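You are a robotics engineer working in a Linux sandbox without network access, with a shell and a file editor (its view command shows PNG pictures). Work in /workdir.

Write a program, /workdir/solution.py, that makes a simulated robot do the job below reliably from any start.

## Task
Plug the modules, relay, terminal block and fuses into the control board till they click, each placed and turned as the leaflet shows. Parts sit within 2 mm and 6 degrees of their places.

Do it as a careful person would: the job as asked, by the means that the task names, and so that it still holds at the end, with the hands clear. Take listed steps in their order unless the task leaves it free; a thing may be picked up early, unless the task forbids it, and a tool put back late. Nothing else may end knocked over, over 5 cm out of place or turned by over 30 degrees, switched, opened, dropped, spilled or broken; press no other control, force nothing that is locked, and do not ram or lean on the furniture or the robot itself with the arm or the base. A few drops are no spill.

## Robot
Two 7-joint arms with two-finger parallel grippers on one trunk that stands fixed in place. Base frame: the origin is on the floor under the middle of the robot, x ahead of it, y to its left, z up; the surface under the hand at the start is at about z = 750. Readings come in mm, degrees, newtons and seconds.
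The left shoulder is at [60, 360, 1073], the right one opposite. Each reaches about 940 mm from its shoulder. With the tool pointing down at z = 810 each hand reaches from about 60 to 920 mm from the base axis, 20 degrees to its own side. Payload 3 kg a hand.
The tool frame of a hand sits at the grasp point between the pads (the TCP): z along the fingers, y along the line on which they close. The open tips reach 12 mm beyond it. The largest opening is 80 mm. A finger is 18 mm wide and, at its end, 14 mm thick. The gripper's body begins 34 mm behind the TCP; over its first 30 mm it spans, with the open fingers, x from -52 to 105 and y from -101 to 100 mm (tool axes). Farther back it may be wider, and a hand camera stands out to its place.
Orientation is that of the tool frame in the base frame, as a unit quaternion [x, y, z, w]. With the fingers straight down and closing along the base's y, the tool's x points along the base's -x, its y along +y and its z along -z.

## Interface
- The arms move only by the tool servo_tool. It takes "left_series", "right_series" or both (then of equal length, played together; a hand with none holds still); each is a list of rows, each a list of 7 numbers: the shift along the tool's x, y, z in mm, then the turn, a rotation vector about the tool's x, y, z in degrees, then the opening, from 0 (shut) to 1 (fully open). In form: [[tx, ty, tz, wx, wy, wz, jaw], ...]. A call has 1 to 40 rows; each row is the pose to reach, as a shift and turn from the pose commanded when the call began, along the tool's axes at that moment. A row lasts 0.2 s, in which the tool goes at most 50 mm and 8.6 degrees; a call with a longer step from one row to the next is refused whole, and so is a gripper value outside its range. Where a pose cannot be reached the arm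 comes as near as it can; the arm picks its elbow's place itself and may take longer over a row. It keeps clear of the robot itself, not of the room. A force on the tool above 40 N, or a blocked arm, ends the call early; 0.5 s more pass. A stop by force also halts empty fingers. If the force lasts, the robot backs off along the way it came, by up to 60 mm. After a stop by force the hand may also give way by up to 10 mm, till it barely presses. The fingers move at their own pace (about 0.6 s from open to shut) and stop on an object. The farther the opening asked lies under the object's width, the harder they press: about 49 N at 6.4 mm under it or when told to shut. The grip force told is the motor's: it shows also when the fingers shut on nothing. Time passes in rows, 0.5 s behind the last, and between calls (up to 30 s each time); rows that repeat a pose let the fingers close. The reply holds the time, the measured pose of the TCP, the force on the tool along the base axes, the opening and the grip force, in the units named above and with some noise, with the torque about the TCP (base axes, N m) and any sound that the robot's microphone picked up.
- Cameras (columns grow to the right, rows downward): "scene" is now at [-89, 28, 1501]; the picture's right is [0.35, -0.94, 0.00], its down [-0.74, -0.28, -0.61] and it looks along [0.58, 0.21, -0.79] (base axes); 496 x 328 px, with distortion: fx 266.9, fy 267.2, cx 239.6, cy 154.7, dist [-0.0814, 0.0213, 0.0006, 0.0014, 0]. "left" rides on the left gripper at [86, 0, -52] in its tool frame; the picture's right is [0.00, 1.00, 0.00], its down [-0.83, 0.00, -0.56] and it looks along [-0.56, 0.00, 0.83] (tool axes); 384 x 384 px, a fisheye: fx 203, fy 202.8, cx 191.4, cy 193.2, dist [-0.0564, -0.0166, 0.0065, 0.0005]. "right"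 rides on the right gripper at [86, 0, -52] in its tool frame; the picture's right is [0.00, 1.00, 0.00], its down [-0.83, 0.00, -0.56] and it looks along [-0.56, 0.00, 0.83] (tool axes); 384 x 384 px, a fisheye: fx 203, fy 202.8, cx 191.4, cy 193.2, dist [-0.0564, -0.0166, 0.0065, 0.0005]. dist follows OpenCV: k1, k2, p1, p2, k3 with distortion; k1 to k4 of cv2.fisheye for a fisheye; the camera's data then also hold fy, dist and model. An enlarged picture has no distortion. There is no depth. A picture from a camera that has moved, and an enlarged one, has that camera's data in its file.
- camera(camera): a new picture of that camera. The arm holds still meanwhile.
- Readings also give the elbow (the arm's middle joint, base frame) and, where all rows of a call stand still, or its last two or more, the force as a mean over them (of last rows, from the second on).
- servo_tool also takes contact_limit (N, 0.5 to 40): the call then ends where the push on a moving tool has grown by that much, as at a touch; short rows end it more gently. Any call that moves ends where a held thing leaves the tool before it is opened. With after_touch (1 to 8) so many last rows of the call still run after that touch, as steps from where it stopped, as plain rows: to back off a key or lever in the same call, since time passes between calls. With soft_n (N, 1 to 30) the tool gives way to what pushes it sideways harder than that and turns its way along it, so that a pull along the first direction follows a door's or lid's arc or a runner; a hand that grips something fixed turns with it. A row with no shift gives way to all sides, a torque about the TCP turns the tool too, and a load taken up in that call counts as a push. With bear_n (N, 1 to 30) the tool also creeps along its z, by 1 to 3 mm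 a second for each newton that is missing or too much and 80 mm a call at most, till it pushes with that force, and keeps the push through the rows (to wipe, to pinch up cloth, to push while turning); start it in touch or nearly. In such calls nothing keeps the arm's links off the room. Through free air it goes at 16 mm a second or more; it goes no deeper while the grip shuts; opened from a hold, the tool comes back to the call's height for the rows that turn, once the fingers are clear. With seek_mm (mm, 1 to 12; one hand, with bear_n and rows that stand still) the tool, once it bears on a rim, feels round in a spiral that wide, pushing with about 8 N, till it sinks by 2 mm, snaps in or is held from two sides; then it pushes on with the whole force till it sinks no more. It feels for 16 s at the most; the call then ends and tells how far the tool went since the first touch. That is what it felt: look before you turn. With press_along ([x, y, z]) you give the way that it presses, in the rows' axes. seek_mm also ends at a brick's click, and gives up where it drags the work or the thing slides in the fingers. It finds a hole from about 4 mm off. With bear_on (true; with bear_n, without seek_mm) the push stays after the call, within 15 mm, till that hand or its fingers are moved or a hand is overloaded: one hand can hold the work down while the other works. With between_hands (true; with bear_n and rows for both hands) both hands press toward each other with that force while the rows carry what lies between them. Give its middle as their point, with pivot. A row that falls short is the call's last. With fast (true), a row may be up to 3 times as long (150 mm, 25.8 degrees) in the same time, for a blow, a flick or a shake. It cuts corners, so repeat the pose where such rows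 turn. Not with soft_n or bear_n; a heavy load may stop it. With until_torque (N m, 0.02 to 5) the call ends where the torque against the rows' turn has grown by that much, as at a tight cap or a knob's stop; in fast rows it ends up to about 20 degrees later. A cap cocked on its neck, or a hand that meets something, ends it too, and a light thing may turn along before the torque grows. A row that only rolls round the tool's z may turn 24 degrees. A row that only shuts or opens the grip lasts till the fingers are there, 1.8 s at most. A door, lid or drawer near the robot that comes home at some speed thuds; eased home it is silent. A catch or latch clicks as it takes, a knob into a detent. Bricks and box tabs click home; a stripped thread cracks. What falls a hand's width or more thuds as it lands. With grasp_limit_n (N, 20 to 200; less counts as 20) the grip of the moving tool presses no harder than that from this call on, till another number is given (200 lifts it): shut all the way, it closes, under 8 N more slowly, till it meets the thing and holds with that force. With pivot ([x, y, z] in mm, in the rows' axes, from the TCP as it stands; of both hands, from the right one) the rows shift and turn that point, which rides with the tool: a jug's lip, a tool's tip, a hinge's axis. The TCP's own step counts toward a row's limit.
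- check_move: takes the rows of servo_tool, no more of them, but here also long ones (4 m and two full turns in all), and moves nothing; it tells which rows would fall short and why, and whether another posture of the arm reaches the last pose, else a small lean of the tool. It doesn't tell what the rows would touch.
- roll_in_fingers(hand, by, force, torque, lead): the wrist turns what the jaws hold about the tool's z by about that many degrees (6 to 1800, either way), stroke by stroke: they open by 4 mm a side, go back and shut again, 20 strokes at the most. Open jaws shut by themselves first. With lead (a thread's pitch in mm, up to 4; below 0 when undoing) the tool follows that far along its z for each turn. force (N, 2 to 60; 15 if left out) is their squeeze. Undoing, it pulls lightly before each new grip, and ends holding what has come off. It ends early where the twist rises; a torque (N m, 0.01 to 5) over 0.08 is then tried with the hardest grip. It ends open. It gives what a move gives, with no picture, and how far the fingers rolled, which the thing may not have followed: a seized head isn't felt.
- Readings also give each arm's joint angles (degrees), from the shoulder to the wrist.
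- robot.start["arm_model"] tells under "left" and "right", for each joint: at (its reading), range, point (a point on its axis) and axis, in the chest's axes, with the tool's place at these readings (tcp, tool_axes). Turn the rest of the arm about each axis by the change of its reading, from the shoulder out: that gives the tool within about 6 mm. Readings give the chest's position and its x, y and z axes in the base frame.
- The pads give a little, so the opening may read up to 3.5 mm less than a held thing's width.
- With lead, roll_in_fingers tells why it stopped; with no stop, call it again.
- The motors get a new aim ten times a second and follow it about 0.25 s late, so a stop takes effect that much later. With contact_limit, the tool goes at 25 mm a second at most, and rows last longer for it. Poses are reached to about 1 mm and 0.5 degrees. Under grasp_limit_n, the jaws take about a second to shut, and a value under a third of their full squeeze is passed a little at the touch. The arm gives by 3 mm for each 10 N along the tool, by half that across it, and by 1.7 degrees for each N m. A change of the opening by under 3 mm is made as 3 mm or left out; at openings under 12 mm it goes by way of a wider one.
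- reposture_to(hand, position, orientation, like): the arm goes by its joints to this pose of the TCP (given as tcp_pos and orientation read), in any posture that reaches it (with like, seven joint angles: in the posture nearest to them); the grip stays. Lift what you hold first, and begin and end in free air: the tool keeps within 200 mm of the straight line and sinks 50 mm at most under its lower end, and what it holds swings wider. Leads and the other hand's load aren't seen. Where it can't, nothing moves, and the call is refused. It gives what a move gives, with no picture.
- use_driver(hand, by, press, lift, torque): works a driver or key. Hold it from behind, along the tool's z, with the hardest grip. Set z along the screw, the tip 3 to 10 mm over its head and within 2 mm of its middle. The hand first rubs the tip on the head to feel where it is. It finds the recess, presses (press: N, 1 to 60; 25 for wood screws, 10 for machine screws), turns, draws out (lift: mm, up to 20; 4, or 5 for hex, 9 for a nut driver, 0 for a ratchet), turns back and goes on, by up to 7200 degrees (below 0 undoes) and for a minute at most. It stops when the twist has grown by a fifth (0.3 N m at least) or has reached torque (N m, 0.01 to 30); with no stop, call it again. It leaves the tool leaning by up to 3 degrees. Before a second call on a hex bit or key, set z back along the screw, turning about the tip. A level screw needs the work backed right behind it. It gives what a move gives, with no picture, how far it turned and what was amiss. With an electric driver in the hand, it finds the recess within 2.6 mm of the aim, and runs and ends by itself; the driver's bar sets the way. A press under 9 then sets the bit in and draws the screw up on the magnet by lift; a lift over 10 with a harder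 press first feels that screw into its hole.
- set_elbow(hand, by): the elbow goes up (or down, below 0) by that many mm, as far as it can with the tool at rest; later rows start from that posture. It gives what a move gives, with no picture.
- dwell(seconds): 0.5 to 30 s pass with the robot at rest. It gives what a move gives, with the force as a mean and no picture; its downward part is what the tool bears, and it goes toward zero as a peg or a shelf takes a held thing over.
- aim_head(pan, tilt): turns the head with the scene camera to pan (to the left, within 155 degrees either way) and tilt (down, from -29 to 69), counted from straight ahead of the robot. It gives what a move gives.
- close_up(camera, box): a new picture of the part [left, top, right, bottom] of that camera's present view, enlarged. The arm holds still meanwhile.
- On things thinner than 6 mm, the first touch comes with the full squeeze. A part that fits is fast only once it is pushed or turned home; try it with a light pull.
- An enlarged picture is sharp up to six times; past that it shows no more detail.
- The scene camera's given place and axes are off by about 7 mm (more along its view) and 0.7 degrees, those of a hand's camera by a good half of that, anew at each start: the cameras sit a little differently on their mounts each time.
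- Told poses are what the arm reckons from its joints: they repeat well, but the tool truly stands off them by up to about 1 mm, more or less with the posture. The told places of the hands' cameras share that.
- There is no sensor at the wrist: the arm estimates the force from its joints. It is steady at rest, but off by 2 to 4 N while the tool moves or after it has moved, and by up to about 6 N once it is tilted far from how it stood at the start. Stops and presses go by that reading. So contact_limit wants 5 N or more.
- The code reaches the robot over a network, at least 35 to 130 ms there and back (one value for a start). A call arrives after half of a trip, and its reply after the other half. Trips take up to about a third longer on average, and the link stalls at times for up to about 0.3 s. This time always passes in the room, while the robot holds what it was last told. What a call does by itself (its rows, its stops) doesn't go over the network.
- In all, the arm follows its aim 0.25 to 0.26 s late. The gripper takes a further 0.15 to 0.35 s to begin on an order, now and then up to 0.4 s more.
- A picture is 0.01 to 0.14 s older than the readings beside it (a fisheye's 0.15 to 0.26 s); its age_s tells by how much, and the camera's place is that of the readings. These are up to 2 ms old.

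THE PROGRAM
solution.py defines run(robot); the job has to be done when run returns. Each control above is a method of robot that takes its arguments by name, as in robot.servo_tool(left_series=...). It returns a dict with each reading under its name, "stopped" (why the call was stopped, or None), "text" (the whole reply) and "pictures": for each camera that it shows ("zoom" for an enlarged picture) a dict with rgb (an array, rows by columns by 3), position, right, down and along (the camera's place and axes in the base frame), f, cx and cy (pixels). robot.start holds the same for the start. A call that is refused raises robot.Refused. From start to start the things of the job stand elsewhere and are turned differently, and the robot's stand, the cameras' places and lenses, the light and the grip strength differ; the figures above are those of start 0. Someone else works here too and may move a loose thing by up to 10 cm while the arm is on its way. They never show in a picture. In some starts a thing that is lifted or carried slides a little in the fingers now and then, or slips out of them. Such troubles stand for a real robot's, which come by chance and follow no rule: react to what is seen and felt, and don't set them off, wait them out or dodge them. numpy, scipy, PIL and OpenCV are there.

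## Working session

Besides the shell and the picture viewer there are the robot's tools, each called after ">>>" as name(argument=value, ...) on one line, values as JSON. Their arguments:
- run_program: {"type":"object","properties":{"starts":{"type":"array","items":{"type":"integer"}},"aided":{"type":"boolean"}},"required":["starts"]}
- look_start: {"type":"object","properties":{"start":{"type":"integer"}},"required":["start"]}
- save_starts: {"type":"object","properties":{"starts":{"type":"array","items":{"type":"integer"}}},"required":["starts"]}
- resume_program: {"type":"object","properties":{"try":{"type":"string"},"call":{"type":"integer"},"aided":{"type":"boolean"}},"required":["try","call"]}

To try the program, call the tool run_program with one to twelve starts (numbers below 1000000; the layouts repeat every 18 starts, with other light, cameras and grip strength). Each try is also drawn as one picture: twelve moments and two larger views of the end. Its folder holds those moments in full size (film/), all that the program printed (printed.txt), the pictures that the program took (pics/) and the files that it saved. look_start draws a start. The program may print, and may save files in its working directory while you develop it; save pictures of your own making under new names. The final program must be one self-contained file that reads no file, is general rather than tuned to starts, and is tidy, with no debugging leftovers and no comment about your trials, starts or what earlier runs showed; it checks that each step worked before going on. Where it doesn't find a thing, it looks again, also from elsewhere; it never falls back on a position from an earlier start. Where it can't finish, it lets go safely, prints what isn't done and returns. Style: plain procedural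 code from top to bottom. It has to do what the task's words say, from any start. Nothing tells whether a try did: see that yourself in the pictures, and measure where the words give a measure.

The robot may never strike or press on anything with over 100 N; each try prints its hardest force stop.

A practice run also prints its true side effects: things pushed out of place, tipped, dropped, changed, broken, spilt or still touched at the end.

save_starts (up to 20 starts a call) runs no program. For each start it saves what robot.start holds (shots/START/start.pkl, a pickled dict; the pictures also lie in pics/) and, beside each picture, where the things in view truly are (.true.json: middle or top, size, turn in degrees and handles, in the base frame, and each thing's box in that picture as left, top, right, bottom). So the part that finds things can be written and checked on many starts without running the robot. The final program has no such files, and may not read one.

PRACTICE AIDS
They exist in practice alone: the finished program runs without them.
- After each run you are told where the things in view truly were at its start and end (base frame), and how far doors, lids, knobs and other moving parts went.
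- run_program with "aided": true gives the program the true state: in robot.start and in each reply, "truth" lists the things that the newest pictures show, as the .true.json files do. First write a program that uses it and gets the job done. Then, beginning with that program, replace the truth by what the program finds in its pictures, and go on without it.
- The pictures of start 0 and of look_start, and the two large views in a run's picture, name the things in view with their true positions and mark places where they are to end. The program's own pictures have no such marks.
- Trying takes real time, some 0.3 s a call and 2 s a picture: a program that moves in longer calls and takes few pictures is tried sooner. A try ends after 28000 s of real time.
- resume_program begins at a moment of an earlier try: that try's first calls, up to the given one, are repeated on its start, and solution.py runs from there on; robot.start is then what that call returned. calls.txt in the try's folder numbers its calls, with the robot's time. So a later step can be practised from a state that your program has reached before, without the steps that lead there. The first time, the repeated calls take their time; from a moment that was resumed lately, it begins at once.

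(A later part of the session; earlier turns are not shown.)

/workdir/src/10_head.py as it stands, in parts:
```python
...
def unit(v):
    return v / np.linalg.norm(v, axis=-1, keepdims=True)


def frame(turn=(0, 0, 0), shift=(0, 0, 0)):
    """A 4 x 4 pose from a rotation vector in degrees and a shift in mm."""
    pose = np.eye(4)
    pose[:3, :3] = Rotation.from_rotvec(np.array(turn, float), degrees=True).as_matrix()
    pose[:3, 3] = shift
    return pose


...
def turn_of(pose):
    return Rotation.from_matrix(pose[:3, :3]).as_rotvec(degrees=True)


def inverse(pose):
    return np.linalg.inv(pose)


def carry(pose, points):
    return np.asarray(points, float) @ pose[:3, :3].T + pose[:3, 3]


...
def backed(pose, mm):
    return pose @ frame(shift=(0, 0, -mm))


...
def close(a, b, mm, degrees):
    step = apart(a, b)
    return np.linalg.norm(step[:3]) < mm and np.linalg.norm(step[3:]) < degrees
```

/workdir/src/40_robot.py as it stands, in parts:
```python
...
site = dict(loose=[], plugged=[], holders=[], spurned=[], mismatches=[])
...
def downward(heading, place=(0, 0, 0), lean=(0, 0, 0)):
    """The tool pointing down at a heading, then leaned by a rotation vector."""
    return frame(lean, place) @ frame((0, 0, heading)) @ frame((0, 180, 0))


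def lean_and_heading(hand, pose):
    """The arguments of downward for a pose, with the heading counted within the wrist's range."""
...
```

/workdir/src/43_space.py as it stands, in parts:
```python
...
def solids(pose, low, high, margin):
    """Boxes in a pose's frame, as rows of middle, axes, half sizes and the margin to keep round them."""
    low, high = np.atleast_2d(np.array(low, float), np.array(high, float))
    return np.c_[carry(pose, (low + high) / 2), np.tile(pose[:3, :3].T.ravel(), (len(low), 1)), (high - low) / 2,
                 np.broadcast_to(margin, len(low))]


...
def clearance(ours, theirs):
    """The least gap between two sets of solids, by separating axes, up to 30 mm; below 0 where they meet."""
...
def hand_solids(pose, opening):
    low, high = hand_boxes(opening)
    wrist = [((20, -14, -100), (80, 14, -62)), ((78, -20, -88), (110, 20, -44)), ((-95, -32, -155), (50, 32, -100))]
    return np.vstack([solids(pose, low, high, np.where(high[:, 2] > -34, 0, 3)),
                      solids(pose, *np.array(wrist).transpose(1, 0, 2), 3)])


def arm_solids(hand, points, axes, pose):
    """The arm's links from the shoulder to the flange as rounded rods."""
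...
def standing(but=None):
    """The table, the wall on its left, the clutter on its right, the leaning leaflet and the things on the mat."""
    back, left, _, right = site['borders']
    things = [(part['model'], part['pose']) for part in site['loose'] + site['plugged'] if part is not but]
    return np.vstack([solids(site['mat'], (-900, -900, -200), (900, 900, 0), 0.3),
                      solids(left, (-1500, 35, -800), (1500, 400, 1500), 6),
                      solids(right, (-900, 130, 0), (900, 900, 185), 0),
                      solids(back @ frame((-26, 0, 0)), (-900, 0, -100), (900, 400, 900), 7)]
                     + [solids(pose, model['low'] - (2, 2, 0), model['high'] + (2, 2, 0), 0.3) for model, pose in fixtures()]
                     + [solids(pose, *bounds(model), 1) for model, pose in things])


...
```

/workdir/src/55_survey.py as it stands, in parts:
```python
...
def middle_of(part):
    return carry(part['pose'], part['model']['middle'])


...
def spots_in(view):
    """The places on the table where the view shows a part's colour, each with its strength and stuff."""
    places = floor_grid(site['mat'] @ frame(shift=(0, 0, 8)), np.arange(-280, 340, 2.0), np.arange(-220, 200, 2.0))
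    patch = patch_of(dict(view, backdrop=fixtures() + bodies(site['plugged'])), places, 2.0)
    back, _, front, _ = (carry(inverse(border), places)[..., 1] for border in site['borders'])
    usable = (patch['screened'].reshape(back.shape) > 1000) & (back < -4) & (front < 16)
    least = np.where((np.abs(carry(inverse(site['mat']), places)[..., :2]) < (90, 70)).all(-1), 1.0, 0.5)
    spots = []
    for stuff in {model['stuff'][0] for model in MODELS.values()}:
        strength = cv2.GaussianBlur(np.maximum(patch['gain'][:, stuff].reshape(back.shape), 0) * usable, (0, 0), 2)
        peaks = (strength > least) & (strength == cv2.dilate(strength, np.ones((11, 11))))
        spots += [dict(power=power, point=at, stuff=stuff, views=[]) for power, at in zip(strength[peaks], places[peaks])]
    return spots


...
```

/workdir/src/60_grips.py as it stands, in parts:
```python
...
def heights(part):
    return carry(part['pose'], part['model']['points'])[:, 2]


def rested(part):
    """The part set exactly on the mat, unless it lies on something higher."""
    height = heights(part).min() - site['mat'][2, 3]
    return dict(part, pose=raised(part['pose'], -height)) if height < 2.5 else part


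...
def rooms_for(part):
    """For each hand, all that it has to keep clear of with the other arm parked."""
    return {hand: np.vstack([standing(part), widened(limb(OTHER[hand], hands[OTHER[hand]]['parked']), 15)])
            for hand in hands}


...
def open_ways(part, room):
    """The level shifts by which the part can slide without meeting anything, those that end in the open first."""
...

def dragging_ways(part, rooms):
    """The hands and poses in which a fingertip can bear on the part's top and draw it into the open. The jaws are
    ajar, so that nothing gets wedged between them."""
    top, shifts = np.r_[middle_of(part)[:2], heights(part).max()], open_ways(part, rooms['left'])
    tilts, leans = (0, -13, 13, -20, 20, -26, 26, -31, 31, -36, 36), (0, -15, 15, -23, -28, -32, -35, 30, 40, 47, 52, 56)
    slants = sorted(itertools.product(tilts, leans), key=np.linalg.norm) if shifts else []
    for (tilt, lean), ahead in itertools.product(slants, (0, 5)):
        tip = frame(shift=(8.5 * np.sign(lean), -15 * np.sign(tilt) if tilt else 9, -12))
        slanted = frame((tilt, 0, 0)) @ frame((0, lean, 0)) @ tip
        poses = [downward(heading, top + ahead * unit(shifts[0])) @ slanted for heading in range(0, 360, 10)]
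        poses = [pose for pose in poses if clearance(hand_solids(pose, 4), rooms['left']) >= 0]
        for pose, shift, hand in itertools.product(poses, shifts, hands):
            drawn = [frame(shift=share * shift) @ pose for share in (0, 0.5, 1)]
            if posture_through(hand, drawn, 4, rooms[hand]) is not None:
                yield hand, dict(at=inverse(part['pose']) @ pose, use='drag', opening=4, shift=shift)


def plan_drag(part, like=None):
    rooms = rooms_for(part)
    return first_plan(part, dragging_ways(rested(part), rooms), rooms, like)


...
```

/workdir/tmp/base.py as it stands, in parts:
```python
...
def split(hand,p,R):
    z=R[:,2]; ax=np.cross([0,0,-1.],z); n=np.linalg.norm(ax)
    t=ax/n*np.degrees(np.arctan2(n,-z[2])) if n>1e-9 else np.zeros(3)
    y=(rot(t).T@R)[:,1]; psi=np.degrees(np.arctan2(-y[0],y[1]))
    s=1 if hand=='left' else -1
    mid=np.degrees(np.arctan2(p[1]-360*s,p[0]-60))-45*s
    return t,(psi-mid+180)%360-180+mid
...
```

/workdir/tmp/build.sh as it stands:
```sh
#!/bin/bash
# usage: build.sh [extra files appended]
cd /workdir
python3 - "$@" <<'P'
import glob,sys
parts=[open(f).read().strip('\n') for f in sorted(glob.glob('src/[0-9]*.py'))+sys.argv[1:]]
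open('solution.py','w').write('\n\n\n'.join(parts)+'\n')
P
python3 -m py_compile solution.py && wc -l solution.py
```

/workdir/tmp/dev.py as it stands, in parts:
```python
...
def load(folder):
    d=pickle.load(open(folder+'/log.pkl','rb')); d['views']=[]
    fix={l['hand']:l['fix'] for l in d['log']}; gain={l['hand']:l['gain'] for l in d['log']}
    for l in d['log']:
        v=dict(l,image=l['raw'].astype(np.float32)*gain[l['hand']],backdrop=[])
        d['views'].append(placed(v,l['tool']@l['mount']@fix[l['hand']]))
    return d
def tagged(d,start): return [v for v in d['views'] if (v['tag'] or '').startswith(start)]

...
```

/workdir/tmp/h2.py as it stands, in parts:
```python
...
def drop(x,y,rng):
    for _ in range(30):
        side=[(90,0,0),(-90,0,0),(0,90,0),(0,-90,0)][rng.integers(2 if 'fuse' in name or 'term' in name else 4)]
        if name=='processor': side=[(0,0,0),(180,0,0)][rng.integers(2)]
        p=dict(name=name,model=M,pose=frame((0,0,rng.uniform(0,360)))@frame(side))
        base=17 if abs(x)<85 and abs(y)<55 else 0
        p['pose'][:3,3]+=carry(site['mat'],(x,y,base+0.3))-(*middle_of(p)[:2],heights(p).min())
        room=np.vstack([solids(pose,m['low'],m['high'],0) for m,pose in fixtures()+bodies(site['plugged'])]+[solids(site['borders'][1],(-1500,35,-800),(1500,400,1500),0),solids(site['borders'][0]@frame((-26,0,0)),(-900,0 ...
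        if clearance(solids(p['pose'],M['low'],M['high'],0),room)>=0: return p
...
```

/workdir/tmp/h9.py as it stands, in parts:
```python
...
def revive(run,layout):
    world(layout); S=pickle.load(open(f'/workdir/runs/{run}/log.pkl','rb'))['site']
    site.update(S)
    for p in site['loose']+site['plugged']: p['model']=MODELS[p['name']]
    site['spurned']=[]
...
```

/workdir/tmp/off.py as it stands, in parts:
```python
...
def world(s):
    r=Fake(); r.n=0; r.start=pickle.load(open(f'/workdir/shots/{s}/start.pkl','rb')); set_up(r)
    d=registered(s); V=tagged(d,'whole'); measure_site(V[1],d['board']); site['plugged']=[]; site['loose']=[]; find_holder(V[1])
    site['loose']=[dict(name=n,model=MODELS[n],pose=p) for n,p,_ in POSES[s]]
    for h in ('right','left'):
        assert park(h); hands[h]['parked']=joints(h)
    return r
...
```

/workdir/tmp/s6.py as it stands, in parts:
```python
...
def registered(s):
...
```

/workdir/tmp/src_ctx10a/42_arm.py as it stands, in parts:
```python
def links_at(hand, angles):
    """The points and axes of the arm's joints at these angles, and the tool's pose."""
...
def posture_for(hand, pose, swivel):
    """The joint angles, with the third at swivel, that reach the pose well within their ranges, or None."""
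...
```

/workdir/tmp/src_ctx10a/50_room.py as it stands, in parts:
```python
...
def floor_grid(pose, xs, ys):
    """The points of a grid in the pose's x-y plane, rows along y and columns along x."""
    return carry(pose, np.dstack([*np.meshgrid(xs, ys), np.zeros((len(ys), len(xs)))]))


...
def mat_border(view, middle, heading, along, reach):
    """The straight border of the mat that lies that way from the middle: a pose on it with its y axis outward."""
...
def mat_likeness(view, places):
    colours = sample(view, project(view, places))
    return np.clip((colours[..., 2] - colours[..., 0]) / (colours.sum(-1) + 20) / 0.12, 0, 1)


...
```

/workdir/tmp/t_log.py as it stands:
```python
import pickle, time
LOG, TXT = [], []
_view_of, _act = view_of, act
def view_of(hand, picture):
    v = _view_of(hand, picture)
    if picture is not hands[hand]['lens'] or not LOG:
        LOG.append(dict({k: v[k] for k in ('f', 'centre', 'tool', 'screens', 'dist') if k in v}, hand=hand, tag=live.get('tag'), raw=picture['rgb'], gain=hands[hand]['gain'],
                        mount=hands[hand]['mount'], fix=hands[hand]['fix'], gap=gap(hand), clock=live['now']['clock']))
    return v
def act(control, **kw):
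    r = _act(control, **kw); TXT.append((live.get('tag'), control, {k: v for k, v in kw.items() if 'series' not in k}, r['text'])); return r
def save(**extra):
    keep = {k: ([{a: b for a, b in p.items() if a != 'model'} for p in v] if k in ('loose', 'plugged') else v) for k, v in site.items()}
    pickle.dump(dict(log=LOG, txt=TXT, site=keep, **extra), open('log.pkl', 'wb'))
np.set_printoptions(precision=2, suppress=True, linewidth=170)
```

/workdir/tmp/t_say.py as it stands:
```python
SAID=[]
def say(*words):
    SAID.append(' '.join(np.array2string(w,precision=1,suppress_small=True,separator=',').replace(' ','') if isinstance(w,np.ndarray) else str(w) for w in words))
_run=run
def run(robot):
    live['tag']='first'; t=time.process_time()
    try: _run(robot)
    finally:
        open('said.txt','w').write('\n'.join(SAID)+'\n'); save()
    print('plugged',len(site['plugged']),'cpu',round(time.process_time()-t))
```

```bash
cd /workdir && python3 - <<'P'
f='src/60_grips.py'; s=open(f).read()
s=s.replace("""    tilts, leans = (0, -13, 13, -20, 20, -26, 26, -31, 31, -36, 36), (0, -15, 15, -23, -28, -32, -35, 30, 40, 47, 52, 56)
""","""    tilts, leans = (0, -13, 13, -20, 20, -25, 25, -30, 30, -35, 35), (0, -15, 15, -23, -26, -29, -33, 30, 38, 44, 50, 56)
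""").replace("for heading in range(0, 360, 10)]\n        poses = [pose","for heading in range(0, 360, 5)]\n        poses = [pose")
open(f,'w').write(s)
P
time python3 tmp/h2.py 6 'purple driver' 3 wall
```

```text
[([-12.0, 132.0], -85), ([-233.0, 4.0], -1), ([-0.0, -185.0], 90), ([265.0, -0.0], 180)] [-250, -240, -230, -220, -205, -190, -170, -140, -60, 60, 150, 220] 299s
  115 . . . . . . . . D m g m
  100 X X X X X X m m m m m m
   85 X X X X X X m m m m m m
   70 X X X X D m m m m m m g
   50 X X X D D D m m m m g g
   20 X X X D m m m m . . . .
  -40 X D D m m m m m m . . .
 -100 X D D D m m m m m g g g
 -150 D D D D m m m m g g g g
 -175 D D D D m m m m g g g g
real	4m59.736s
user	9m54.652s
sys	0m0.196s
```

```bash
cd /workdir && cat > tmp/h11.py <<'P'
exec(open('/workdir/tmp/h9.py').read().split("if __name__")[0])
revive('038_start60',6); inv=inverse(site['mat'])
for b in site['borders']: print((inv@b)[:2,3],turn_of(inv@b)[2].round(1))
part=[p for p in site['loose'] if p['name']=='purple driver'][0]; print(carry(inv,middle_of(part)),part['pose'][:3,:3])
rooms=rooms_for(part); print('open',np.array(open_ways(part,rooms['left'])))
t=time.time(); plan=plan_drag(part); print(time.time()-t, plan and (plan['hand'],lean_and_heading(plan['hand'],plan['pose']),plan['shift'],plan['posture']))
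P
python3 tmp/h11.py; ls runs/038_start60 runs/038_start60/film | head -40
```

```text
[-11.59 132.49] 5.0
[-235.    0.] 90.0
[  -0. -183.] 180.0
[263.   0.] -90.0
[-219.23   67.14    7.16] [[-0.01 -0.99 -0.11]
 [-0.16  0.11 -0.98]
 [ 0.99  0.   -0.16]]
open [[-32.5  -56.29   0.  ]
 [-16.82 -62.79   0.  ]
 [-45.96 -45.96   0.  ]
 [-11.65 -43.47   0.  ]
 [-22.5  -38.97   0.  ]
 [ -0.   -65.     0.  ]]
5.074829578399658 None
runs/038_start60:
calls.txt
film
film.png
log.pkl
pics
printed.txt
said.txt
solution.py

runs/038_start60/film:
00_0s.png
01_25s.png
02_79s.png
03_112s.png
04_143s.png
05_180s.png
06_233s.png
07_310s.png
08_382s.png
09_505s.png
10_624s.png
11_786s.png
```

View /workdir/runs/038_start60/film/11_786s.png

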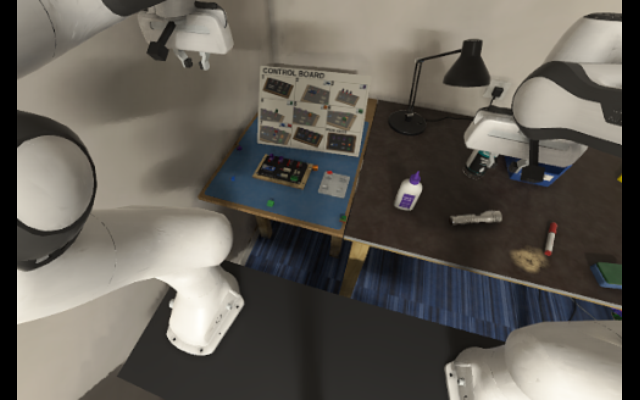

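```bash
cd /workdir && cat src/50_room.py; python3 - <<'P'
import json,glob
for s in (6,0,3):
    d=json.load(open(glob.glob(f'shots/{s}/pics/*scene*.true.json')[0]))
    T=d if isinstance(d,list) else d.get('things',d)
    for t in T:
        if not any(k in t['name'] for k in ('driver','fuse','relay','terminal','processor')) or 'holder' in t['name']: print(s,{k:v for k,v in t.items() if k!='box'})
P
```

```text
TABLE = 752


def mat_gain(colours):
    """The gains that give the mat, which most of these colours show, its proper colour."""
    proper, gain = np.array(COLOURS['mat'][:3]), np.ones(3)
    for tolerance in (0.08, 0.05, 0.03):
        balanced = colours * gain + 1
        like = np.linalg.norm(balanced / balanced.sum(1, keepdims=True) - proper / proper.sum(), axis=1) < tolerance
        if like.sum() > 50:
            gain = proper / np.median(colours[like], axis=0)
    return gain.astype(np.float32)


def floor_grid(pose, xs, ys):
    """The points of a grid in the pose's x-y plane, rows along y and columns along x."""
    return carry(pose, np.dstack([*np.meshgrid(xs, ys), np.zeros((len(ys), len(xs)))]))


def flat_search(model, view, height, middle, span, mesh, headings):
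    """The level pose at that height, within span of the middle, where the view best shows the model on the mat."""
    ticks, size = np.arange(-span, span + 1, mesh), int(model['radius'] / mesh) + 4
    places = floor_grid(frame(shift=(*middle[:2], height)), ticks, ticks)
    pixels = project(view, places)
    costs = misfit(sample(view, pixels)[:, :, None], np.arange(len(STUFF))).astype(np.float32)
    costs[~inside(view, pixels)] = 1.5
    own = floor_grid(np.eye(4), *[np.arange(-size, size + 1) * mesh] * 2)
    best = (np.inf, None)
    for heading in headings:
        local = carry(frame((0, 0, -heading)), own)
        over = ((local[:, :, None, :2] > model['low'][:, :2]) & (local[:, :, None, :2] < model['high'][:, :2])).all(-1)
        drawn = np.where(over.any(-1), model['stuff'][np.where(over, model['high'][:, 2], -99).argmax(-1)], BACKGROUND)
        near = (np.abs(local - model['middle'])[..., :2] < model['high'][:, :2].max(0) + 16).all(-1)
        masks = {k: ((drawn == k) & near).astype(np.float32) for k in set(drawn.flat)}
        cost = sum(cv2.matchTemplate(costs[..., k].copy(), mask / np.sqrt(mask.sum()), cv2.TM_CCORR)
                   for k, mask in masks.items()) / sum(np.sqrt(mask.sum()) for mask in masks.values())
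        row, column = np.unravel_index(cost.argmin(), cost.shape)
        if cost.min() < best[0]:
            best = (cost.min(), frame((0, 0, heading), places[row + size, column + size]))
    return best[1], best[0]


def mat_border(view, middle, heading, along, reach):
    """The straight border of the mat that lies that way from the middle: a pose on it with its y axis outward."""
    steps, best = np.arange(*reach, 2.0), (-1, None)
    for angle in range(heading - 26, heading + 27, 1):
        pose = middle @ frame((0, 0, angle))
        on_mat = mat_likeness(view, floor_grid(pose, np.arange(*along, 4.0), steps)).mean(1)
        drop = np.convolve(on_mat, [-1] * 4 + [1] * 4, 'valid') / 4
        if drop.max() > best[0]:
            best = (drop.max(), pose @ frame(shift=(0, steps[drop.argmax() + 4] - 1, 0)))
    return best[1], best[0]


def mat_likeness(view, places):
    colours = sample(view, project(view, places))
    return np.clip((colours[..., 2] - colours[..., 0]) / (colours.sum(-1) + 20) / 0.12, 0, 1)


def balance(view, middle):
    """White-balances the view on the mat round that point and gives the gains used."""
    ticks = np.arange(-200, 200, 4.0)
    gain = mat_gain(sample(view, project(view, floor_grid(frame(shift=middle), ticks, ticks))).reshape(-1, 3))
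    view['image'] *= gain
    return gain


def measure_site(view, board):
    """Notes the board and the mat's borders: back (the leaflet's foot), left, front and right."""
    mat = frame((0, 0, turn_of(board)[2]), board[:3, 3] - BOARD_HEIGHT * EZ)
    sides = ((0, (-200, 200), (66, 220)), (90, (-170, 60), (150, 350)), (180, (-200, 200), (100, 300)),
             (270, (-60, 170), (150, 350)))
    site.update(board=board, mat=mat, borders=[mat_border(view, mat, *side)[0] for side in sides])


def find_board():
    """Finds the board roughly from high above, moving aside if it is not in sight; tells whether that worked."""
    start = tool('left')
    for shift in ((0, 0, 0), (120, -80, 0), (60, -200, 0)):
        if any(shift):
            glide('left', frame(shift=shift) @ start, contact_limit=15)
        view = glance('left')
        ahead = np.r_[tool('left')[:2, 3] + (280, -130), TABLE]
        hands['left']['gain'] *= balance(view, ahead)
        board, cost = flat_search(BOARD, view, TABLE + BOARD_HEIGHT, ahead, 400, 4, range(0, 360, 5))
        say('board cost', round(cost, 2))
        if cost < 1.7:
            measure_site(view, board)
            return True
    return False
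6 {'name': 'glue bottle cap', 'centre': [520.0, -120.0, 901.0], 'size': [30.0, 30.0, 47.0], 'yaw': -90.0, 'tilt': 0, 'foot_top_z': [878.0, 925.0]}
6 {'name': 'glue bottle', 'centre': [520.0, -120.0, 821.0], 'size': [66.0, 42.0, 142.0], 'yaw': -90.0, 'tilt': 0, 'foot_top_z': [750.0, 892.0]}
6 {'name': 'parts holder', 'centre': [540.0, 130.0, 759.0], 'size': [96.0, 104.0, 14.0], 'yaw': -90.0, 'tilt': 0, 'foot_top_z': [752.0, 765.0]}
6 {'name': 'control board leaflet', 'centre': [782.0, 290.0, 885.0], 'size': [420.0, 193.0, 265.0], 'yaw': -84.0, 'tilt': 0, 'foot_top_z': [752.0, 1017.0]}
0 {'name': 'glue bottle cap', 'centre': [470.0, -120.0, 901.0], 'size': [30.0, 30.0, 47.0], 'yaw': -90.0, 'tilt': 0, 'foot_top_z': [878.0, 925.0]}
0 {'name': 'glue bottle', 'centre': [470.0, -120.0, 821.0], 'size': [66.0, 42.0, 142.0], 'yaw': -90.0, 'tilt': 0, 'foot_top_z': [750.0, 892.0]}
0 {'name': 'parts holder', 'centre': [496.0, 133.0, 759.0], 'size': [96.0, 104.0, 14.0], 'yaw': -96.0, 'tilt': 0, 'foot_top_z': [752.0, 765.0]}
0 {'name': 'desk lamp', 'centre': [851.0, -150.0, 978.0], 'size': [170.0, 374.0, 456.0], 'yaw': -60.0, 'tilt': 0, 'foot_top_z': [750.0, 1206.0]}
0 {'name': 'control board leaflet', 'centre': [746.0, 334.0, 885.0], 'size': [420.0, 193.0, 265.0], 'yaw': -107.0, 'tilt': 0, 'foot_top_z': [752.0, 1017.0]}
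3 {'name': 'glue bottle cap', 'centre': [570.0, -20.0, 901.0], 'size': [30.0, 30.0, 47.0], 'yaw': -90.0, 'tilt': 0, 'foot_top_z': [878.0, 925.0]}
3 {'name': 'glue bottle', 'centre': [570.0, -20.0, 821.0], 'size': [66.0, 42.0, 142.0], 'yaw': -90.0, 'tilt': 0, 'foot_top_z': [750.0, 892.0]}
3 {'name': 'parts holder', 'centre': [587.0, 240.0, 759.0], 'size': [96.0, 104.0, 14.0], 'yaw': -90.0, 'tilt': 0, 'foot_top_z': [752.0, 765.0]}
```

```bash
cd /workdir && cat > tmp/h12.py <<'P'
exec(open('/workdir/tmp/h9.py').read().split("if __name__")[0])
revive('038_start60',6); inv=inverse(site['mat'])
part=rested([p for p in site['loose'] if p['name']=='purple driver'][0]); site['loose']=[part]
rooms=rooms_for(part); room=rooms['left']; shifts=open_ways(part,room)
top=np.r_[middle_of(part)[:2],heights(part).max()]; print(carry(inv,top), carry(inv,(782,290,885)))
R=[]
for tilt,lean,heading,ahead in itertools.product(range(-40,41,5),(-15,-20,-23,-26,-29,-32,-35,30,35,40,44,47,50,53,56),range(0,360,5),(5,)):
    pose=downward(heading,top+ahead*unit(shifts[0]))@frame((tilt,0,0))@frame((0,lean,0))@frame(shift=(8.5*np.sign(lean),-15*np.sign(tilt) if tilt else 9,-12))
    R.append((round(clearance(hand_solids(pose,4),room),1),tilt,lean,heading,pose))
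for c,t,l,h,pose in sorted(R,key=lambda r:-r[0])[:14]:
    H=hand_solids(pose,4)
    print(c,t,l,h,[round(clearance(H,room[k:k+1])) for k in range(4)],'back',round(clearance(hand_solids(backed(pose,70),4),room)),[round(clearance(hand_solids(frame(shift=s)@pose,4),room)) for s in shifts],[(sw,round(clearance(arm_solids('left',*links_at('left',q)),room))) for sw in (0,-20,20,-40,40,-60,-80) for q in [posture_for('left',pose,sw)] if q is not None])
P
python3 tmp/h12.py
```

```text
[-219.23   67.14   15.75] [ 39.09 233.41 133.6 ]
1.7 30 -20 115 [2, 3, 30, 3] back 30 [-6, -10, -4, -2, 2, -12] [(-60, 30)]
0.9 -10 50 235 [15, 3, 30, 6] back 30 [-14, -18, -12, -19, -16, -21] [(0, 23), (-20, 21), (20, -1), (40, -59), (-60, 30)]
0.9 30 -20 110 [2, 1, 30, 4] back 30 [-6, -6, -8, 2, 2, -6] [(-40, 30), (-60, 30)]
0.4 30 -23 100 [0, 1, 30, 4] back 30 [-14, -2, -22, 0, -3, -4] [(-40, 30), (-60, 30)]
0.4 30 -23 105 [0, 4, 30, 3] back 30 [-7, -8, -16, 0, 0, -8] [(-40, 30), (-60, 30)]
0.4 30 -23 110 [0, 8, 30, 2] back 30 [-8, -8, -8, 0, 0, -9] [(-60, 30)]
-0.2 25 -29 85 [6, 3, 30, 0] back 23 [-23, -20, -22, -18, -21, -8] [(-40, 30), (-60, 30)]
-0.4 5 47 240 [15, 0, 30, 0] back 30 [-13, -12, -4, -11, -12, -10] [(0, 30), (-20, 30), (20, 4), (-40, 30), (40, -51), (-60, 30)]
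-0.6 -5 50 235 [15, 6, 30, -1] back 28 [-16, -18, -14, -19, -18, -20] [(0, 30), (-20, 30), (20, 2), (-40, -6), (40, -56), (-60, 30)]
-0.6 5 50 240 [15, 3, 30, 1] back 25 [-18, -19, -6, -19, -20, -18] [(0, 30), (-20, 30), (20, 6), (-40, 30), (40, -50), (-60, 30)]
-1.0 30 -26 90 [-1, 2, 30, 8] back 27 [-22, -15, -20, -11, -19, -2] [(-20, 30), (-40, 30), (-60, 30)]
-1.0 30 -26 95 [-1, 5, 30, 5] back 27 [-21, -8, -24, -2, -12, -1] [(-40, 30), (-60, 30)]
-1.0 30 -26 100 [-1, 9, 30, 3] back 29 [-14, -4, -24, -1, -3, -6] [(-40, 29), (-60, 30)]
-1.0 30 -26 105 [-1, 12, 30, 1] back 30 [-7, -9, -16, -1, -1, -9] [(-40, 27), (-60, 30)]
```

```bash
cd /workdir && cat > tmp/lf.py <<'P'
exec(open('/workdir/tmp/off.py').read())
import json,glob
ims=[]
for s in range(18):
    world(s); d=registered(s); V=tagged(d,'whole'); view=V[1]
    T=json.load(open(glob.glob(f'/workdir/shots/{s}/pics/*scene*.true.json')[0])); T=T if isinstance(T,list) else T.get('things',T)
    t=[t for t in T if 'leaflet' in t['name']][0]; back=site['borders'][0]
    c=carry(inverse(back),t['centre']); 
    xs=np.arange(-300,0,4.0); on=mat_likeness(view,floor_grid(back,xs,np.arange(8,21,4.0))).mean(0)
    wall=carry(inverse(site['borders'][1]),carry(back,(c[0]-210,0,0)))[1]
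    print(s,'left end true %.0f'%(c[0]-210),'yaw %.0f %.0f'%(t['yaw']+90,turn_of(inverse(site['mat'])@back)[2]),'end to wall %.0f'%(35-wall),'end y %.0f'%carry(inverse(site['mat'])@back,(c[0]-210,0,0))[1],''.join(str(int(min(9,v*10))) for v in on[:45]), xs[on>0.6].max(initial=-999))
P
python3 tmp/lf.py
```

```text
0 left end true -282 yaw -17 -16 end to wall 32 end y 213 000000000000000000000000000000000000000000000 -999.0Traceback (most recent call last):
  File "/workdir/tmp/lf.py", line 7, in <module>
    t=[t for t in T if 'leaflet' in t['name']][0]; back=site['borders'][0]
      ~~~~~~~~~~~~~~~~~~~~~~~~~~~~~~~~~~~~~~~~^^^
IndexError: list index out of range
```

```bash
cd /workdir && python3 - <<'P'
s=open('tmp/lf.py').read()
s=s.replace("""    T=json.load(open(glob.glob(f'/workdir/shots/{s}/pics/*scene*.true.json')[0])); T=T if isinstance(T,list) else T.get('things',T)
""","""    T=[t for f in glob.glob(f'/workdir/shots/{s}/pics/*.true.json') for J in [json.load(open(f))] for t in (J if isinstance(J,list) else J['things'])]
    if not [t for t in T if 'leaflet' in t['name']]: print(s,'none'); continue
""")
open('tmp/lf.py','w').write(s)
P
python3 tmp/lf.py
```

```text
0 left end true -282 yaw -17 -16 end to wall 32 end y 213 000000000000000000000000000000000000000000000 -999.0
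1 none
2 none
3 none
4 none
5 none
6 left end true -150 yaw 6 5 end to wall 105 end y 119 000000000000000000006999999999999962000000000 -164.0
7 none
8 left end true -168 yaw 0 0 end to wall 100 end y 105 000000000000000002899999999997420000000000000 -184.0
9 none
10 none
11 left end true -216 yaw -7 -6 end to wall 60 end y 135 000000000000015653100000000000000000000000000 -240.0
12 left end true -164 yaw 11 11 end to wall 81 end y 97 000000000000000000000004899999952000000000000 -180.0
13 left end true -167 yaw 12 12 end to wall 78 end y 86 000000000000000000000005999999630000000000000 -180.0
14 none
15 left end true -237 yaw -9 -9 end to wall 51 end y 147 000000000000100000000000000000000000000000000 -999.0
16 left end true -237 yaw 0 0 end to wall 24 end y 155 000000000000000000000000000000000000000000000 -999.0
17 left end true -164 yaw 4 4 end to wall 90 end y 129 000000000000000000005899999999741000000000000 -180.0
```

```bash
cd /workdir && python3 - <<'P'
f='src/50_room.py'; s=open(f).read()
s=s.replace('''    """Notes the board and the mat's borders: back (the leaflet's foot), left, front and right."""''','''    """Notes the board, the mat's borders (at the leaflet's foot, left, in front and right) and the leaflet's left end."""''')
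s=s.replace("""    site.update(board=board, mat=mat, borders=[mat_border(view, mat, *side)[0] for side in sides])
""","""    borders, xs = [mat_border(view, mat, *side)[0] for side in sides], np.arange(-300, -100, 4.0)
    beside = mat_likeness(view, floor_grid(borders[0], xs, np.arange(8, 21, 4.0))).mean(0) > 0.6
    site.update(board=board, mat=mat, borders=borders, leaflet_end=xs[beside].max() if beside.sum() > 3 else -900)
""")
open(f,'w').write(s)
f='src/43_space.py'; s=open(f).read()
s=s.replace("""                      solids(back @ frame((-26, 0, 0)), (-900, 0, -100), (900, 400, 900), 7)]
""","""                      solids(back @ frame((-26, 0, 0)), [(site['leaflet_end'], 0, -100), (-900, 110, -100)],
                             [(900, 400, 900)] * 2, 7)]
""")
open(f,'w').write(s)
f='src/55_survey.py'; s=open(f).read()
s=s.replace("""    usable = (patch['screened'].reshape(back.shape) > 1000) & (back < -4) & (front < 16)
""","""    beside = carry(inverse(site['borders'][0]), places)[..., 0] < site['leaflet_end']
    usable = (patch['screened'].reshape(back.shape) > 1000) & ((back < -4) | beside) & (front < 16)
""")
open(f,'w').write(s)
f='tmp/h2.py'; s=open(f).read()
s=s.replace("frame((-26,0,0)),(-900,0,-100)","frame((-26,0,0)),(site['leaflet_end']+15,0,-100)")
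open(f,'w').write(s)
f='tmp/h9.py'; s=open(f).read()
s=s.replace("site.update(S)","site.update(S)")
open(f,'w').write(s)
P
grep -n "room\[1:\]\|standing()\[" src/*.py | head; grep -n "exec\|import" tmp/s6.py tmp/dev.py | head; python3 tmp/h11.py | tail -1;  time python3 tmp/h2.py 6 'purple driver' 3 wall
```

```text
src/60_grips.py:160:    return clearance(rod(place + 5 * EZ, place + 20 * EZ, 30)[None], room[1:]) + 30
src/60_grips.py:204:        spare = [clearance(solids(frame(shift=share * shift + 3 * EZ) @ part['pose'], *bounds(part['model']), 0), room[1:])
tmp/s6.py:1:exec(open('/workdir/tmp/dev.py').read())
tmp/s6.py:2:from multiprocessing import Pool
tmp/dev.py:1:from scipy.optimize import least_squares
tmp/dev.py:2:import glob,pickle,sys,os
tmp/dev.py:5:for _f in sorted(glob.glob('/workdir/src/[0-9]*.py')): exec(compile(open(_f).read(),_f,'exec'))
tmp/dev.py:6:from mont import mont
1.6496832370758057 ('left', array([ 30.41, -11.09,   0.  , 109.66]), array([-22.5 , -38.97,   0.  ]), array([ 55.42,  53.35, -60.  , 129.09,  47.41,  16.42,  75.71]))
[([-12.0, 132.0], -85), ([-233.0, 4.0], -1), ([-0.0, -185.0], 90), ([265.0, -0.0], 180)] [-250, -240, -230, -220, -205, -190, -170, -140, -60, 60, 150, 220] 342s
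  115 X X X X X X X . D m g m
  100 X X X X X D m m m m m m
   85 X X X X X X m m m m m m
   70 X X X X D m m m m m m g
   50 X X X m m D m m m m g g
   20 X X X D m m m m . . . .
  -40 X D D m m m m m m . . .
 -100 X D D D m m m m m g g g
 -150 D D D D m m m m g g g g
 -175 D D D D m m m m g g g g
real	5m43.327s
user	11m20.322s
sys	0m0.171s
```

```bash
cd /workdir && tmp/build.sh tmp/t_log.py tmp/t_say.py
```

```text
1933 solution.py
```

>>> run_program(starts=[60,65,83])

```text
start 60: the program ran to its end; ended at 933 s after 600 calls; force stops 0; side effects: none; picture: runs/039_start60/film.png
truly, at the start (base frame, mm): purple driver module middle [549.0, 501.0, 759.0], turned -104.0 degrees; purple driver module middle [402.0, 142.0, 759.0], turned -32.0 degrees; purple driver module middle [470.0, 350.0, 759.0], turned 70.0 degrees; green driver module middle [399.0, 67.0, 759.0], turned 1.0 degrees; processor module middle [446.0, 228.0, 760.0], turned 69.0 degrees; red blade fuse middle [584.0, 158.0, 759.0], turned 120.0 degrees; blue blade fuse middle [457.0, 500.0, 754.0], turned 25.0 degrees; orange relay middle [596.0, 218.0, 760.0], turned -77.0 degrees; terminal block middle [390.0, 318.0, 758.0], turned 89.0 degrees; glue bottle cap middle [520.0, -120.0, 901.0], turned -90.0 degrees; glue bottle middle [520.0, -120.0, 821.0], turned -90.0 degrees; parts holder middle [540.0, 130.0, 759.0], turned -90.0 degrees; control board leaflet middle [782.0, 290.0, 885.0], turned -84.0 degrees; desk lamp middle [901.0, -150.0, 978.0], turned -60.0 degrees
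truly, at the end (base frame, mm): purple driver module middle [577.0, 311.0, 783.0], turned -90.0 degrees; purple driver module middle [577.0, 387.0, 783.0], turned -90.0 degrees; purple driver module middle [577.0, 349.0, 783.0], turned -90.0 degrees; green driver module middle [577.0, 273.0, 783.0], turned -90.0 degrees; processor module middle [525.0, 377.0, 780.0], turned -90.0 degrees; red blade fuse middle [541.0, 311.0, 781.0], turned -90.0 degrees; blue blade fuse middle [511.0, 311.0, 781.0], turned -90.0 degrees; orange relay middle [541.0, 272.0, 783.0], turned -90.0 degrees; terminal block middle [509.0, 272.0, 781.0], turned -90.0 degrees; glue bottle cap middle [520.0, -120.0, 901.0], turned -90.0 degrees; glue bottle middle [520.0, -120.0, 821.0], turned -90.0 degrees
All parts are plugged in.
plugged 9 cpu 133

start 65: the program ran to its end; ended at 1724 s after 1060 calls; force stops 2, the hardest at 40 N; side effects: none; picture: runs/039_start65/film.png
truly, at the start (base frame, mm): purple driver module middle [604.0, 498.0, 759.0], turned 137.0 degrees; purple driver module middle [433.0, 339.0, 759.0], turned 171.0 degrees; purple driver module middle [522.0, 371.0, 759.0], turned -117.0 degrees; green driver module middle [433.0, 96.0, 759.0], turned -133.0 degrees; processor module middle [480.0, 301.0, 760.0], turned 80.0 degrees; red blade fuse middle [475.0, 34.0, 754.0], turned -166.0 degrees; blue blade fuse middle [642.0, 182.0, 763.0], turned 74.0 degrees; orange relay middle [463.0, 164.0, 760.0], turned 17.0 degrees; terminal block middle [454.0, 242.0, 758.0], turned -115.0 degrees; glue bottle cap middle [570.0, -170.0, 901.0], turned -90.0 degrees; parts holder middle [587.0, 90.0, 759.0], turned -90.0 degrees;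 glue bottle middle [570.0, -170.0, 821.0], turned -90.0 degrees; control board leaflet middle [807.0, 264.0, 885.0], turned -97.0 degrees; desk lamp middle [951.0, -200.0, 978.0], turned -60.0 degrees
truly, at the end (base frame, mm): purple driver module middle [627.0, 299.0, 783.0], turned -90.0 degrees; purple driver module middle [627.0, 337.0, 783.0], turned -90.0 degrees; purple driver module middle [627.0, 261.0, 783.0], turned -90.0 degrees; green driver module middle [627.0, 223.0, 783.0], turned -89.0 degrees; processor module middle [575.0, 327.0, 780.0], turned -91.0 degrees; red blade fuse middle [591.0, 261.0, 781.0], turned -91.0 degrees; blue blade fuse middle [561.0, 261.0, 781.0], turned -90.0 degrees; orange relay middle [591.0, 222.0, 783.0], turned -90.0 degrees; terminal block middle [559.0, 222.0, 781.0], turned -90.0 degrees; glue bottle cap middle [570.0, -170.0, 901.0], turned -90.0 degrees; glue bottle middle [570.0, -170.0, 821.0], turned -90.0 degrees
All parts are plugged in.
plugged 9 cpu 1319

start 83: the program ran to its end; ended at 1246 s after 793 calls; force stops 1, the hardest at 45 N; side effects: none; picture: runs/039_start83/film.png
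truly, at the start (base frame, mm): purple driver module middle [604.0, 498.0, 759.0], turned 137.0 degrees; purple driver module middle [433.0, 339.0, 759.0], turned 171.0 degrees; purple driver module middle [522.0, 371.0, 759.0], turned -117.0 degrees; green driver module middle [433.0, 96.0, 759.0], turned -133.0 degrees; processor module middle [480.0, 301.0, 760.0], turned 80.0 degrees; red blade fuse middle [475.0, 34.0, 754.0], turned -166.0 degrees; orange relay middle [463.0, 164.0, 760.0], turned 17.0 degrees; terminal block middle [453.0, 242.0, 758.0], turned -115.0 degrees; glue bottle cap middle [570.0, -170.0, 901.0], turned -90.0 degrees; parts holder middle [587.0, 90.0, 759.0], turned -90.0 degrees; glue bottle middle [570.0, -170.0, 821.0], turned -90.0 degrees
truly, at the end (base frame, mm): purple driver module middle [627.0, 261.0, 783.0], turned -90.0 degrees; purple driver module middle [627.0, 337.0, 783.0], turned -91.0 degrees; purple driver module middle [627.0, 299.0, 783.0], turned -90.0 degrees; green driver module middle [627.0, 223.0, 783.0], turned -90.0 degrees; processor module middle [575.0, 327.0, 780.0], turned -90.0 degrees; red blade fuse middle [591.0, 261.0, 781.0], turned -90.0 degrees; blue blade fuse middle [561.0, 261.0, 781.0], turned -90.0 degrees; orange relay middle [591.0, 222.0, 783.0], turned -89.0 degrees; terminal block middle [559.0, 222.0, 781.0], turned -90.0 degrees; glue bottle cap middle [570.0, -170.0, 901.0], turned -90.0 degrees; glue bottle middle [570.0, -170.0, 821.0], turned -90.0 degrees
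All parts are plugged in.
plugged 9 cpu 224
```

```bash
cd /workdir && for s in 60 65 83; do echo "--- $s"; grep -nE "=====|drag|LOST|no plan|no way|neighbour|NOT|survey|set down|badly|not offered" runs/039_start$s/said.txt | cut -c1-150; done
```

```text
--- 60
5:survey 2 ['pr', 'te', 're', 'pu', 'pu', 'pu', 'gr', 'bl', 're']
6:===== in the way None
7:===== processor 26
25:===== purple driver 113
49:===== purple driver 204
55:set down [140.1,-114.1,12.8] 22.1 False
57:===== purple driver 240
80:===== purple driver 312
86:set down [144.3,-116.2,17.8] 19.8 False
88:===== purple driver 347
111:===== green driver 424
135:===== relay 503
141:set down [140.9,-115.5,12.9] 20.8 False
143:===== relay 537
167:===== terminal block 615
190:===== red fuse 695
196:set down [138.5,-111.9,12.7] 18.2 False
198:===== red fuse 727
221:===== blue fuse 796
227:set down [146.7,-110.8,13.] 18.2 False
229:===== blue fuse 840
--- 65
5:survey 2 ['pr', 'te', 're', 'pu', 'pu', 'pu', 'bl', 're', 'gr']
6:===== in the way blue fuse
7:plan left drag [-13.,0.,0.,-0.] 0 [97.1,45.,11.1]
10:drag [0.7,-0.2,1.2,0.4,-0.5,0.3] [-39.,-22.5,0.] 4.3 [-0.2,1.5,1.9]
11:dragged [-38.7,-22.9,-11.4,0.,-0.1,0.4] None [0.2,0.8,1.3]
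14:survey 2 ['pr', 'te', 're', 'pu', 'pu', 'pu', 're', 'bl', 'gr']
15:===== in the way None
16:===== processor 80
20:no plan
23:survey 2 ['pr', 'te', 're', 'pu', 'pu', 'pu', 're', 'bl', 'gr']
24:===== processor 131
42:===== purple driver 214
48:set down [160.1,-117.8,12.4] 20.0 False
50:===== purple driver 251
74:===== purple driver 327
80:set down [160.5,-115.1,12.4] 21.3 False
82:===== purple driver 363
94:no way to socket
95:LOST [-9.6,9.9,116.3] 0.0 unplanned
98:survey 2 ['te', 're', 'pu', 're', 'bl', 'gr', 'pu']
99:===== purple driver 429
105:set down [-191.5,9.4,20.2] 20.2 False
107:===== purple driver 490
113:set down [162.1,-114.,15.2] 20.0 False
115:===== purple driver 546
140:===== purple driver 625
141:plan left drag [0.,0.,0.,0.] 0 [23.6,41.3,15.6]
143:plan left drag [0.,0.,0.,0.] 0 [20.5,25.2,33.4]
146:drag [0.7,-0.1,0.1,0.,-0.1,-0.1] [-39.,22.5,0.] 4.6 [0.2,0.6,-0.1]
147:dragged [-11.7,5.5,-0.6,-0.2,-0.5,-0.3] stopped in row 7 (left hand): the force on the tool passed its limit at 40 N (the readings are from after 
150:survey 2 ['te', 're', 're', 'bl', 'gr', 'pu']
151:===== purple driver 696
152:plan left drag [0.,0.,0.,0.] 0 [14.7,22.5,14.8]
155:drag [0.5,0.5,6.7,-0.2,-0.1,0.3] [-16.8,-62.8,0.] 5.9 [-0.8,0.7,0.5]
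156:dragged [-3.3,-10.6,6.4,-0.1,-0.1,0.3] stopped in row 5 (left hand): the force on the tool passed its limit at 40 N (the readings are from after t
159:survey 2 ['te', 're', 're', 'bl', 'gr', 'pu']
160:===== purple driver 750
161:plan left drag [0.,15.,0.,-0.] 0 [11.6,19.2,13.2]
165:survey 2 ['te', 're', 're', 'bl', 'gr', 'pu']
166:===== purple driver 792
167:plan left drag [9.9,17.1,0.,11.7] 0 [13.2,17.9,14.1]
170:drag [0.4,0.1,5.8,-0.1,0.1,0.2] [-0.,-65.,0.] 4.6 [0.5,1.9,0.7]
171:dragged [-0.7,-64.9,1.2,-0.,0.1,-0.2] None [0.4,2.1,1.4]
174:survey 2 ['te', 're', 're', 'bl', 'gr', 'pu']
175:===== purple driver 875
176:plan left drag [0.,0.,0.,-0.] 0 [22.9,13.1,21.2]
179:drag [0.1,-0.2,0.4,-0.,0.,-0.2] [-56.3,32.5,0.] 5.4 [0.1,0.2,0.6]
180:dragged [-56.8,33.2,-12.9,-0.,-0.3,-0.1] None [0.1,0.5,-0.1]
183:survey 2 ['te', 'pu', 're', 're', 'bl', 'gr']
184:===== purple driver 931
190:set down [159.5,-113.9,23.6] 19.7 False
192:===== purple driver 985
204:no way to socket
205:LOST [21.6,23.1,117.8] 0.0 unplanned
208:survey 2 ['te', 're', 'pu', 're', 'bl', 'gr']
209:===== purple driver 1049
215:set down [157.6,-115.5,17.3] 19.7 False
217:===== purple driver 1101
246:===== green driver 1189
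271:===== relay 1278
295:===== terminal block 1359
317:===== red fuse 1430
342:===== blue fuse 1503
345:no plan
348:survey 2 ['bl']
349:===== blue fuse 1535
350:plan right drag [-12.3,-8.6,0.,125.] 0 [109.9,31.8,4.8]
353:drag [0.4,0.3,1.1,0.4,-0.4,0.] [-21.7,-12.5,0.] 4.8 [0.9,-2.1,0.9]
354:dragged [-20.,-11.2,1.,0.6,-0.6,0.1] None [4.8,0.2,5.2]
357:survey 2 ['bl']
358:===== blue fuse 1574
359:plan left drag [0.,0.,0.,60.] 0 [122.9,12.3,0.9]
362:drag [0.2,0.5,0.9,-0.3,0.2,0.1] [-65.,0.,0.] 6.3 [1.7,0.2,2.5]
363:dragged [-63.8,-0.3,0.4,-0.3,-0.2,0.1] None [2.7,-1.9,6.3]
366:survey 2 ['bl']
367:===== blue fuse 1603
373:set down [119.8,-115.,12.4] 17.8 False
375:===== blue fuse 1636
--- 83
5:survey 2 ['pr', 'te', 'pu', 'pu', 're', 'pu', 'bl', 'gr', 're']
6:===== in the way blue fuse
7:plan left drag [-13.,0.,0.,-0.] 0 [98.,45.7,10.1]
10:drag [0.9,0.2,2.6,-0.1,0.2,0.1] [-39.,-22.5,0.] 5.0 [1.8,0.5,1.3]
11:dragged [-39.4,-22.4,-11.6,-0.2,0.4,0.1] None [1.4,0.6,-0.4]
14:survey 2 ['pr', 'te', 'pu', 're', 'pu', 'pu', 'gr', 're', 'bl']
15:===== in the way None
16:===== processor 80
43:===== purple driver 183
49:set down [159.9,-118.,12.5] 20.0 False
51:===== purple driver 221
84:===== purple driver 315
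90:set down [161.9,-114.4,12.9] 21.4 False
92:===== purple driver 352
115:===== purple driver 428
121:set down [-193.2,9.7,20.4] 20.4 False
123:===== purple driver 466
129:set down [161.6,-115.7,15.6] 19.9 False
131:===== purple driver 506
156:===== green driver 585
181:===== relay 665
193:no way to socket
194:LOST [54.,-96.,106.2] 0.0 unplanned
197:survey 2 ['te', 're', 're', 'bl']
198:===== relay 730
204:set down [121.,-114.7,15.1] 18.5 False
206:===== relay 777
233:===== terminal block 872
245:no way to socket
246:LOST [52.5,-78.4,111.2] 0.0 unplanned
249:survey 2 ['te', 're', 'bl']
250:===== terminal block 934
273:===== red fuse 1006
297:===== blue fuse 1097
303:set down [121.5,-118.3,18.7] 17.7 False
305:===== blue fuse 1154
```

```bash
cd /workdir && python3 - <<'P'
f='src/60_grips.py'; s=open(f).read()
s=s.replace("def dragging_ways(part, rooms):","def dragging_ways(part, rooms, like):")
s=s.replace("""        poses = [pose for pose in poses if clearance(hand_solids(pose, 4), rooms['left']) >= 0]
""","""        poses = [pose for pose in poses if not like or close(pose, like['pose'], 15, 15)]
        poses = [pose for pose in poses if clearance(hand_solids(pose, 4), rooms['left']) >= 0]
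""")
s=s.replace("dragging_ways(rested(part), rooms), rooms, like)","dragging_ways(rested(part), rooms, like), rooms, like)")
open(f,'w').write(s)
P
sed -n 140,183p runs/039_start65/said.txt | cut -c1-200 | grep -v "board seen"; ls runs/039_start65/pics | wc -l; python3 - <<'P'
import pickle
L=pickle.load(open('/workdir/runs/039_start65/log.pkl','rb'))['log']
print([(k,round(v['clock']),v['raw'].shape[0]) for k,v in enumerate(L) if 600<v['clock']<930 and v['tool'][2,3]<900])
P
```

```text
===== purple driver 625
plan left drag [0.,0.,0.,0.] 0 [23.6,41.3,15.6]
locate [-20.2,1.8,23.6,-24.6,88.,1.9] m1.0 a0.45 low 25.9 tilt 99
plan left drag [0.,0.,0.,0.] 0 [20.5,25.2,33.4]
locate [-1.,4.9,0.,174.8,29.2,-28.3] m2.1 a0.71 low 26.0 tilt 99
locate [0.1,0.1,0.2,-1.,0.1,-0.9] m2.0 a0.69 low 26.2 tilt 99
drag [0.7,-0.1,0.1,0.,-0.1,-0.1] [-39.,22.5,0.] 4.6 [0.2,0.6,-0.1]
dragged [-11.7,5.5,-0.6,-0.2,-0.5,-0.3] stopped in row 7 (left hand): the force on the tool passed its limit at 40 N (the readings are from after the stop); the commanded pose is now the measured one 
survey 2 ['te', 're', 're', 'bl', 'gr', 'pu']
===== purple driver 696
plan left drag [0.,0.,0.,0.] 0 [14.7,22.5,14.8]
locate [-10.4,-10.2,-5.8,-89.9,59.4,69.5] m2.2 a0.33 low 2.6 tilt 5
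locate [-3.4,8.1,6.1,-65.5,-3.8,-149.1] m1.8 a0.41 low 5.1 tilt 49
drag [0.5,0.5,6.7,-0.2,-0.1,0.3] [-16.8,-62.8,0.] 5.9 [-0.8,0.7,0.5]
dragged [-3.3,-10.6,6.4,-0.1,-0.1,0.3] stopped in row 5 (left hand): the force on the tool passed its limit at 40 N (the readings are from after the stop); the commanded pose is now the measured one [
survey 2 ['te', 're', 're', 'bl', 'gr', 'pu']
===== purple driver 750
plan left drag [0.,15.,0.,-0.] 0 [11.6,19.2,13.2]
locate [7.3,-8.9,-0.7,-54.9,-98.2,77.] m0.3 a0.09 low -1.1 tilt 91
survey 2 ['te', 're', 're', 'bl', 'gr', 'pu']
===== purple driver 792
plan left drag [9.9,17.1,0.,11.7] 0 [13.2,17.9,14.1]
locate [1.3,2.,3.8,14.2,43.1,-88.3] m1.2 a0.24 low 5.2 tilt 95
locate [-8.2,-9.5,1.6,12.7,-64.,89.9] m1.5 a0.41 low 4.7 tilt 60
drag [0.4,0.1,5.8,-0.1,0.1,0.2] [-0.,-65.,0.] 4.6 [0.5,1.9,0.7]
dragged [-0.7,-64.9,1.2,-0.,0.1,-0.2] None [0.4,2.1,1.4]
survey 2 ['te', 're', 're', 'bl', 'gr', 'pu']
===== purple driver 875
plan left drag [0.,0.,0.,-0.] 0 [22.9,13.1,21.2]
locate [-7.6,-1.8,7.1,-26.4,11.8,-13.3] m2.4 a0.66 low 17.0 tilt 68
locate [-0.3,0.3,0.,-0.1,0.3,-0.3] m2.2 a0.71 low 17.0 tilt 69
drag [0.1,-0.2,0.4,-0.,0.,-0.2] [-56.3,32.5,0.] 5.4 [0.1,0.2,0.6]
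dragged [-56.8,33.2,-12.9,-0.,-0.3,-0.1] None [0.1,0.5,-0.1]
survey 2 ['te', 'pu', 're', 're', 'bl', 'gr']
758
[(158, 622, 384), (159, 641, 384), (160, 673, 384), (161, 678, 384), (182, 729, 384), (183, 734, 384), (204, 784, 384), (225, 825, 384), (226, 830, 384), (247, 908, 384), (248, 913, 384)]
```

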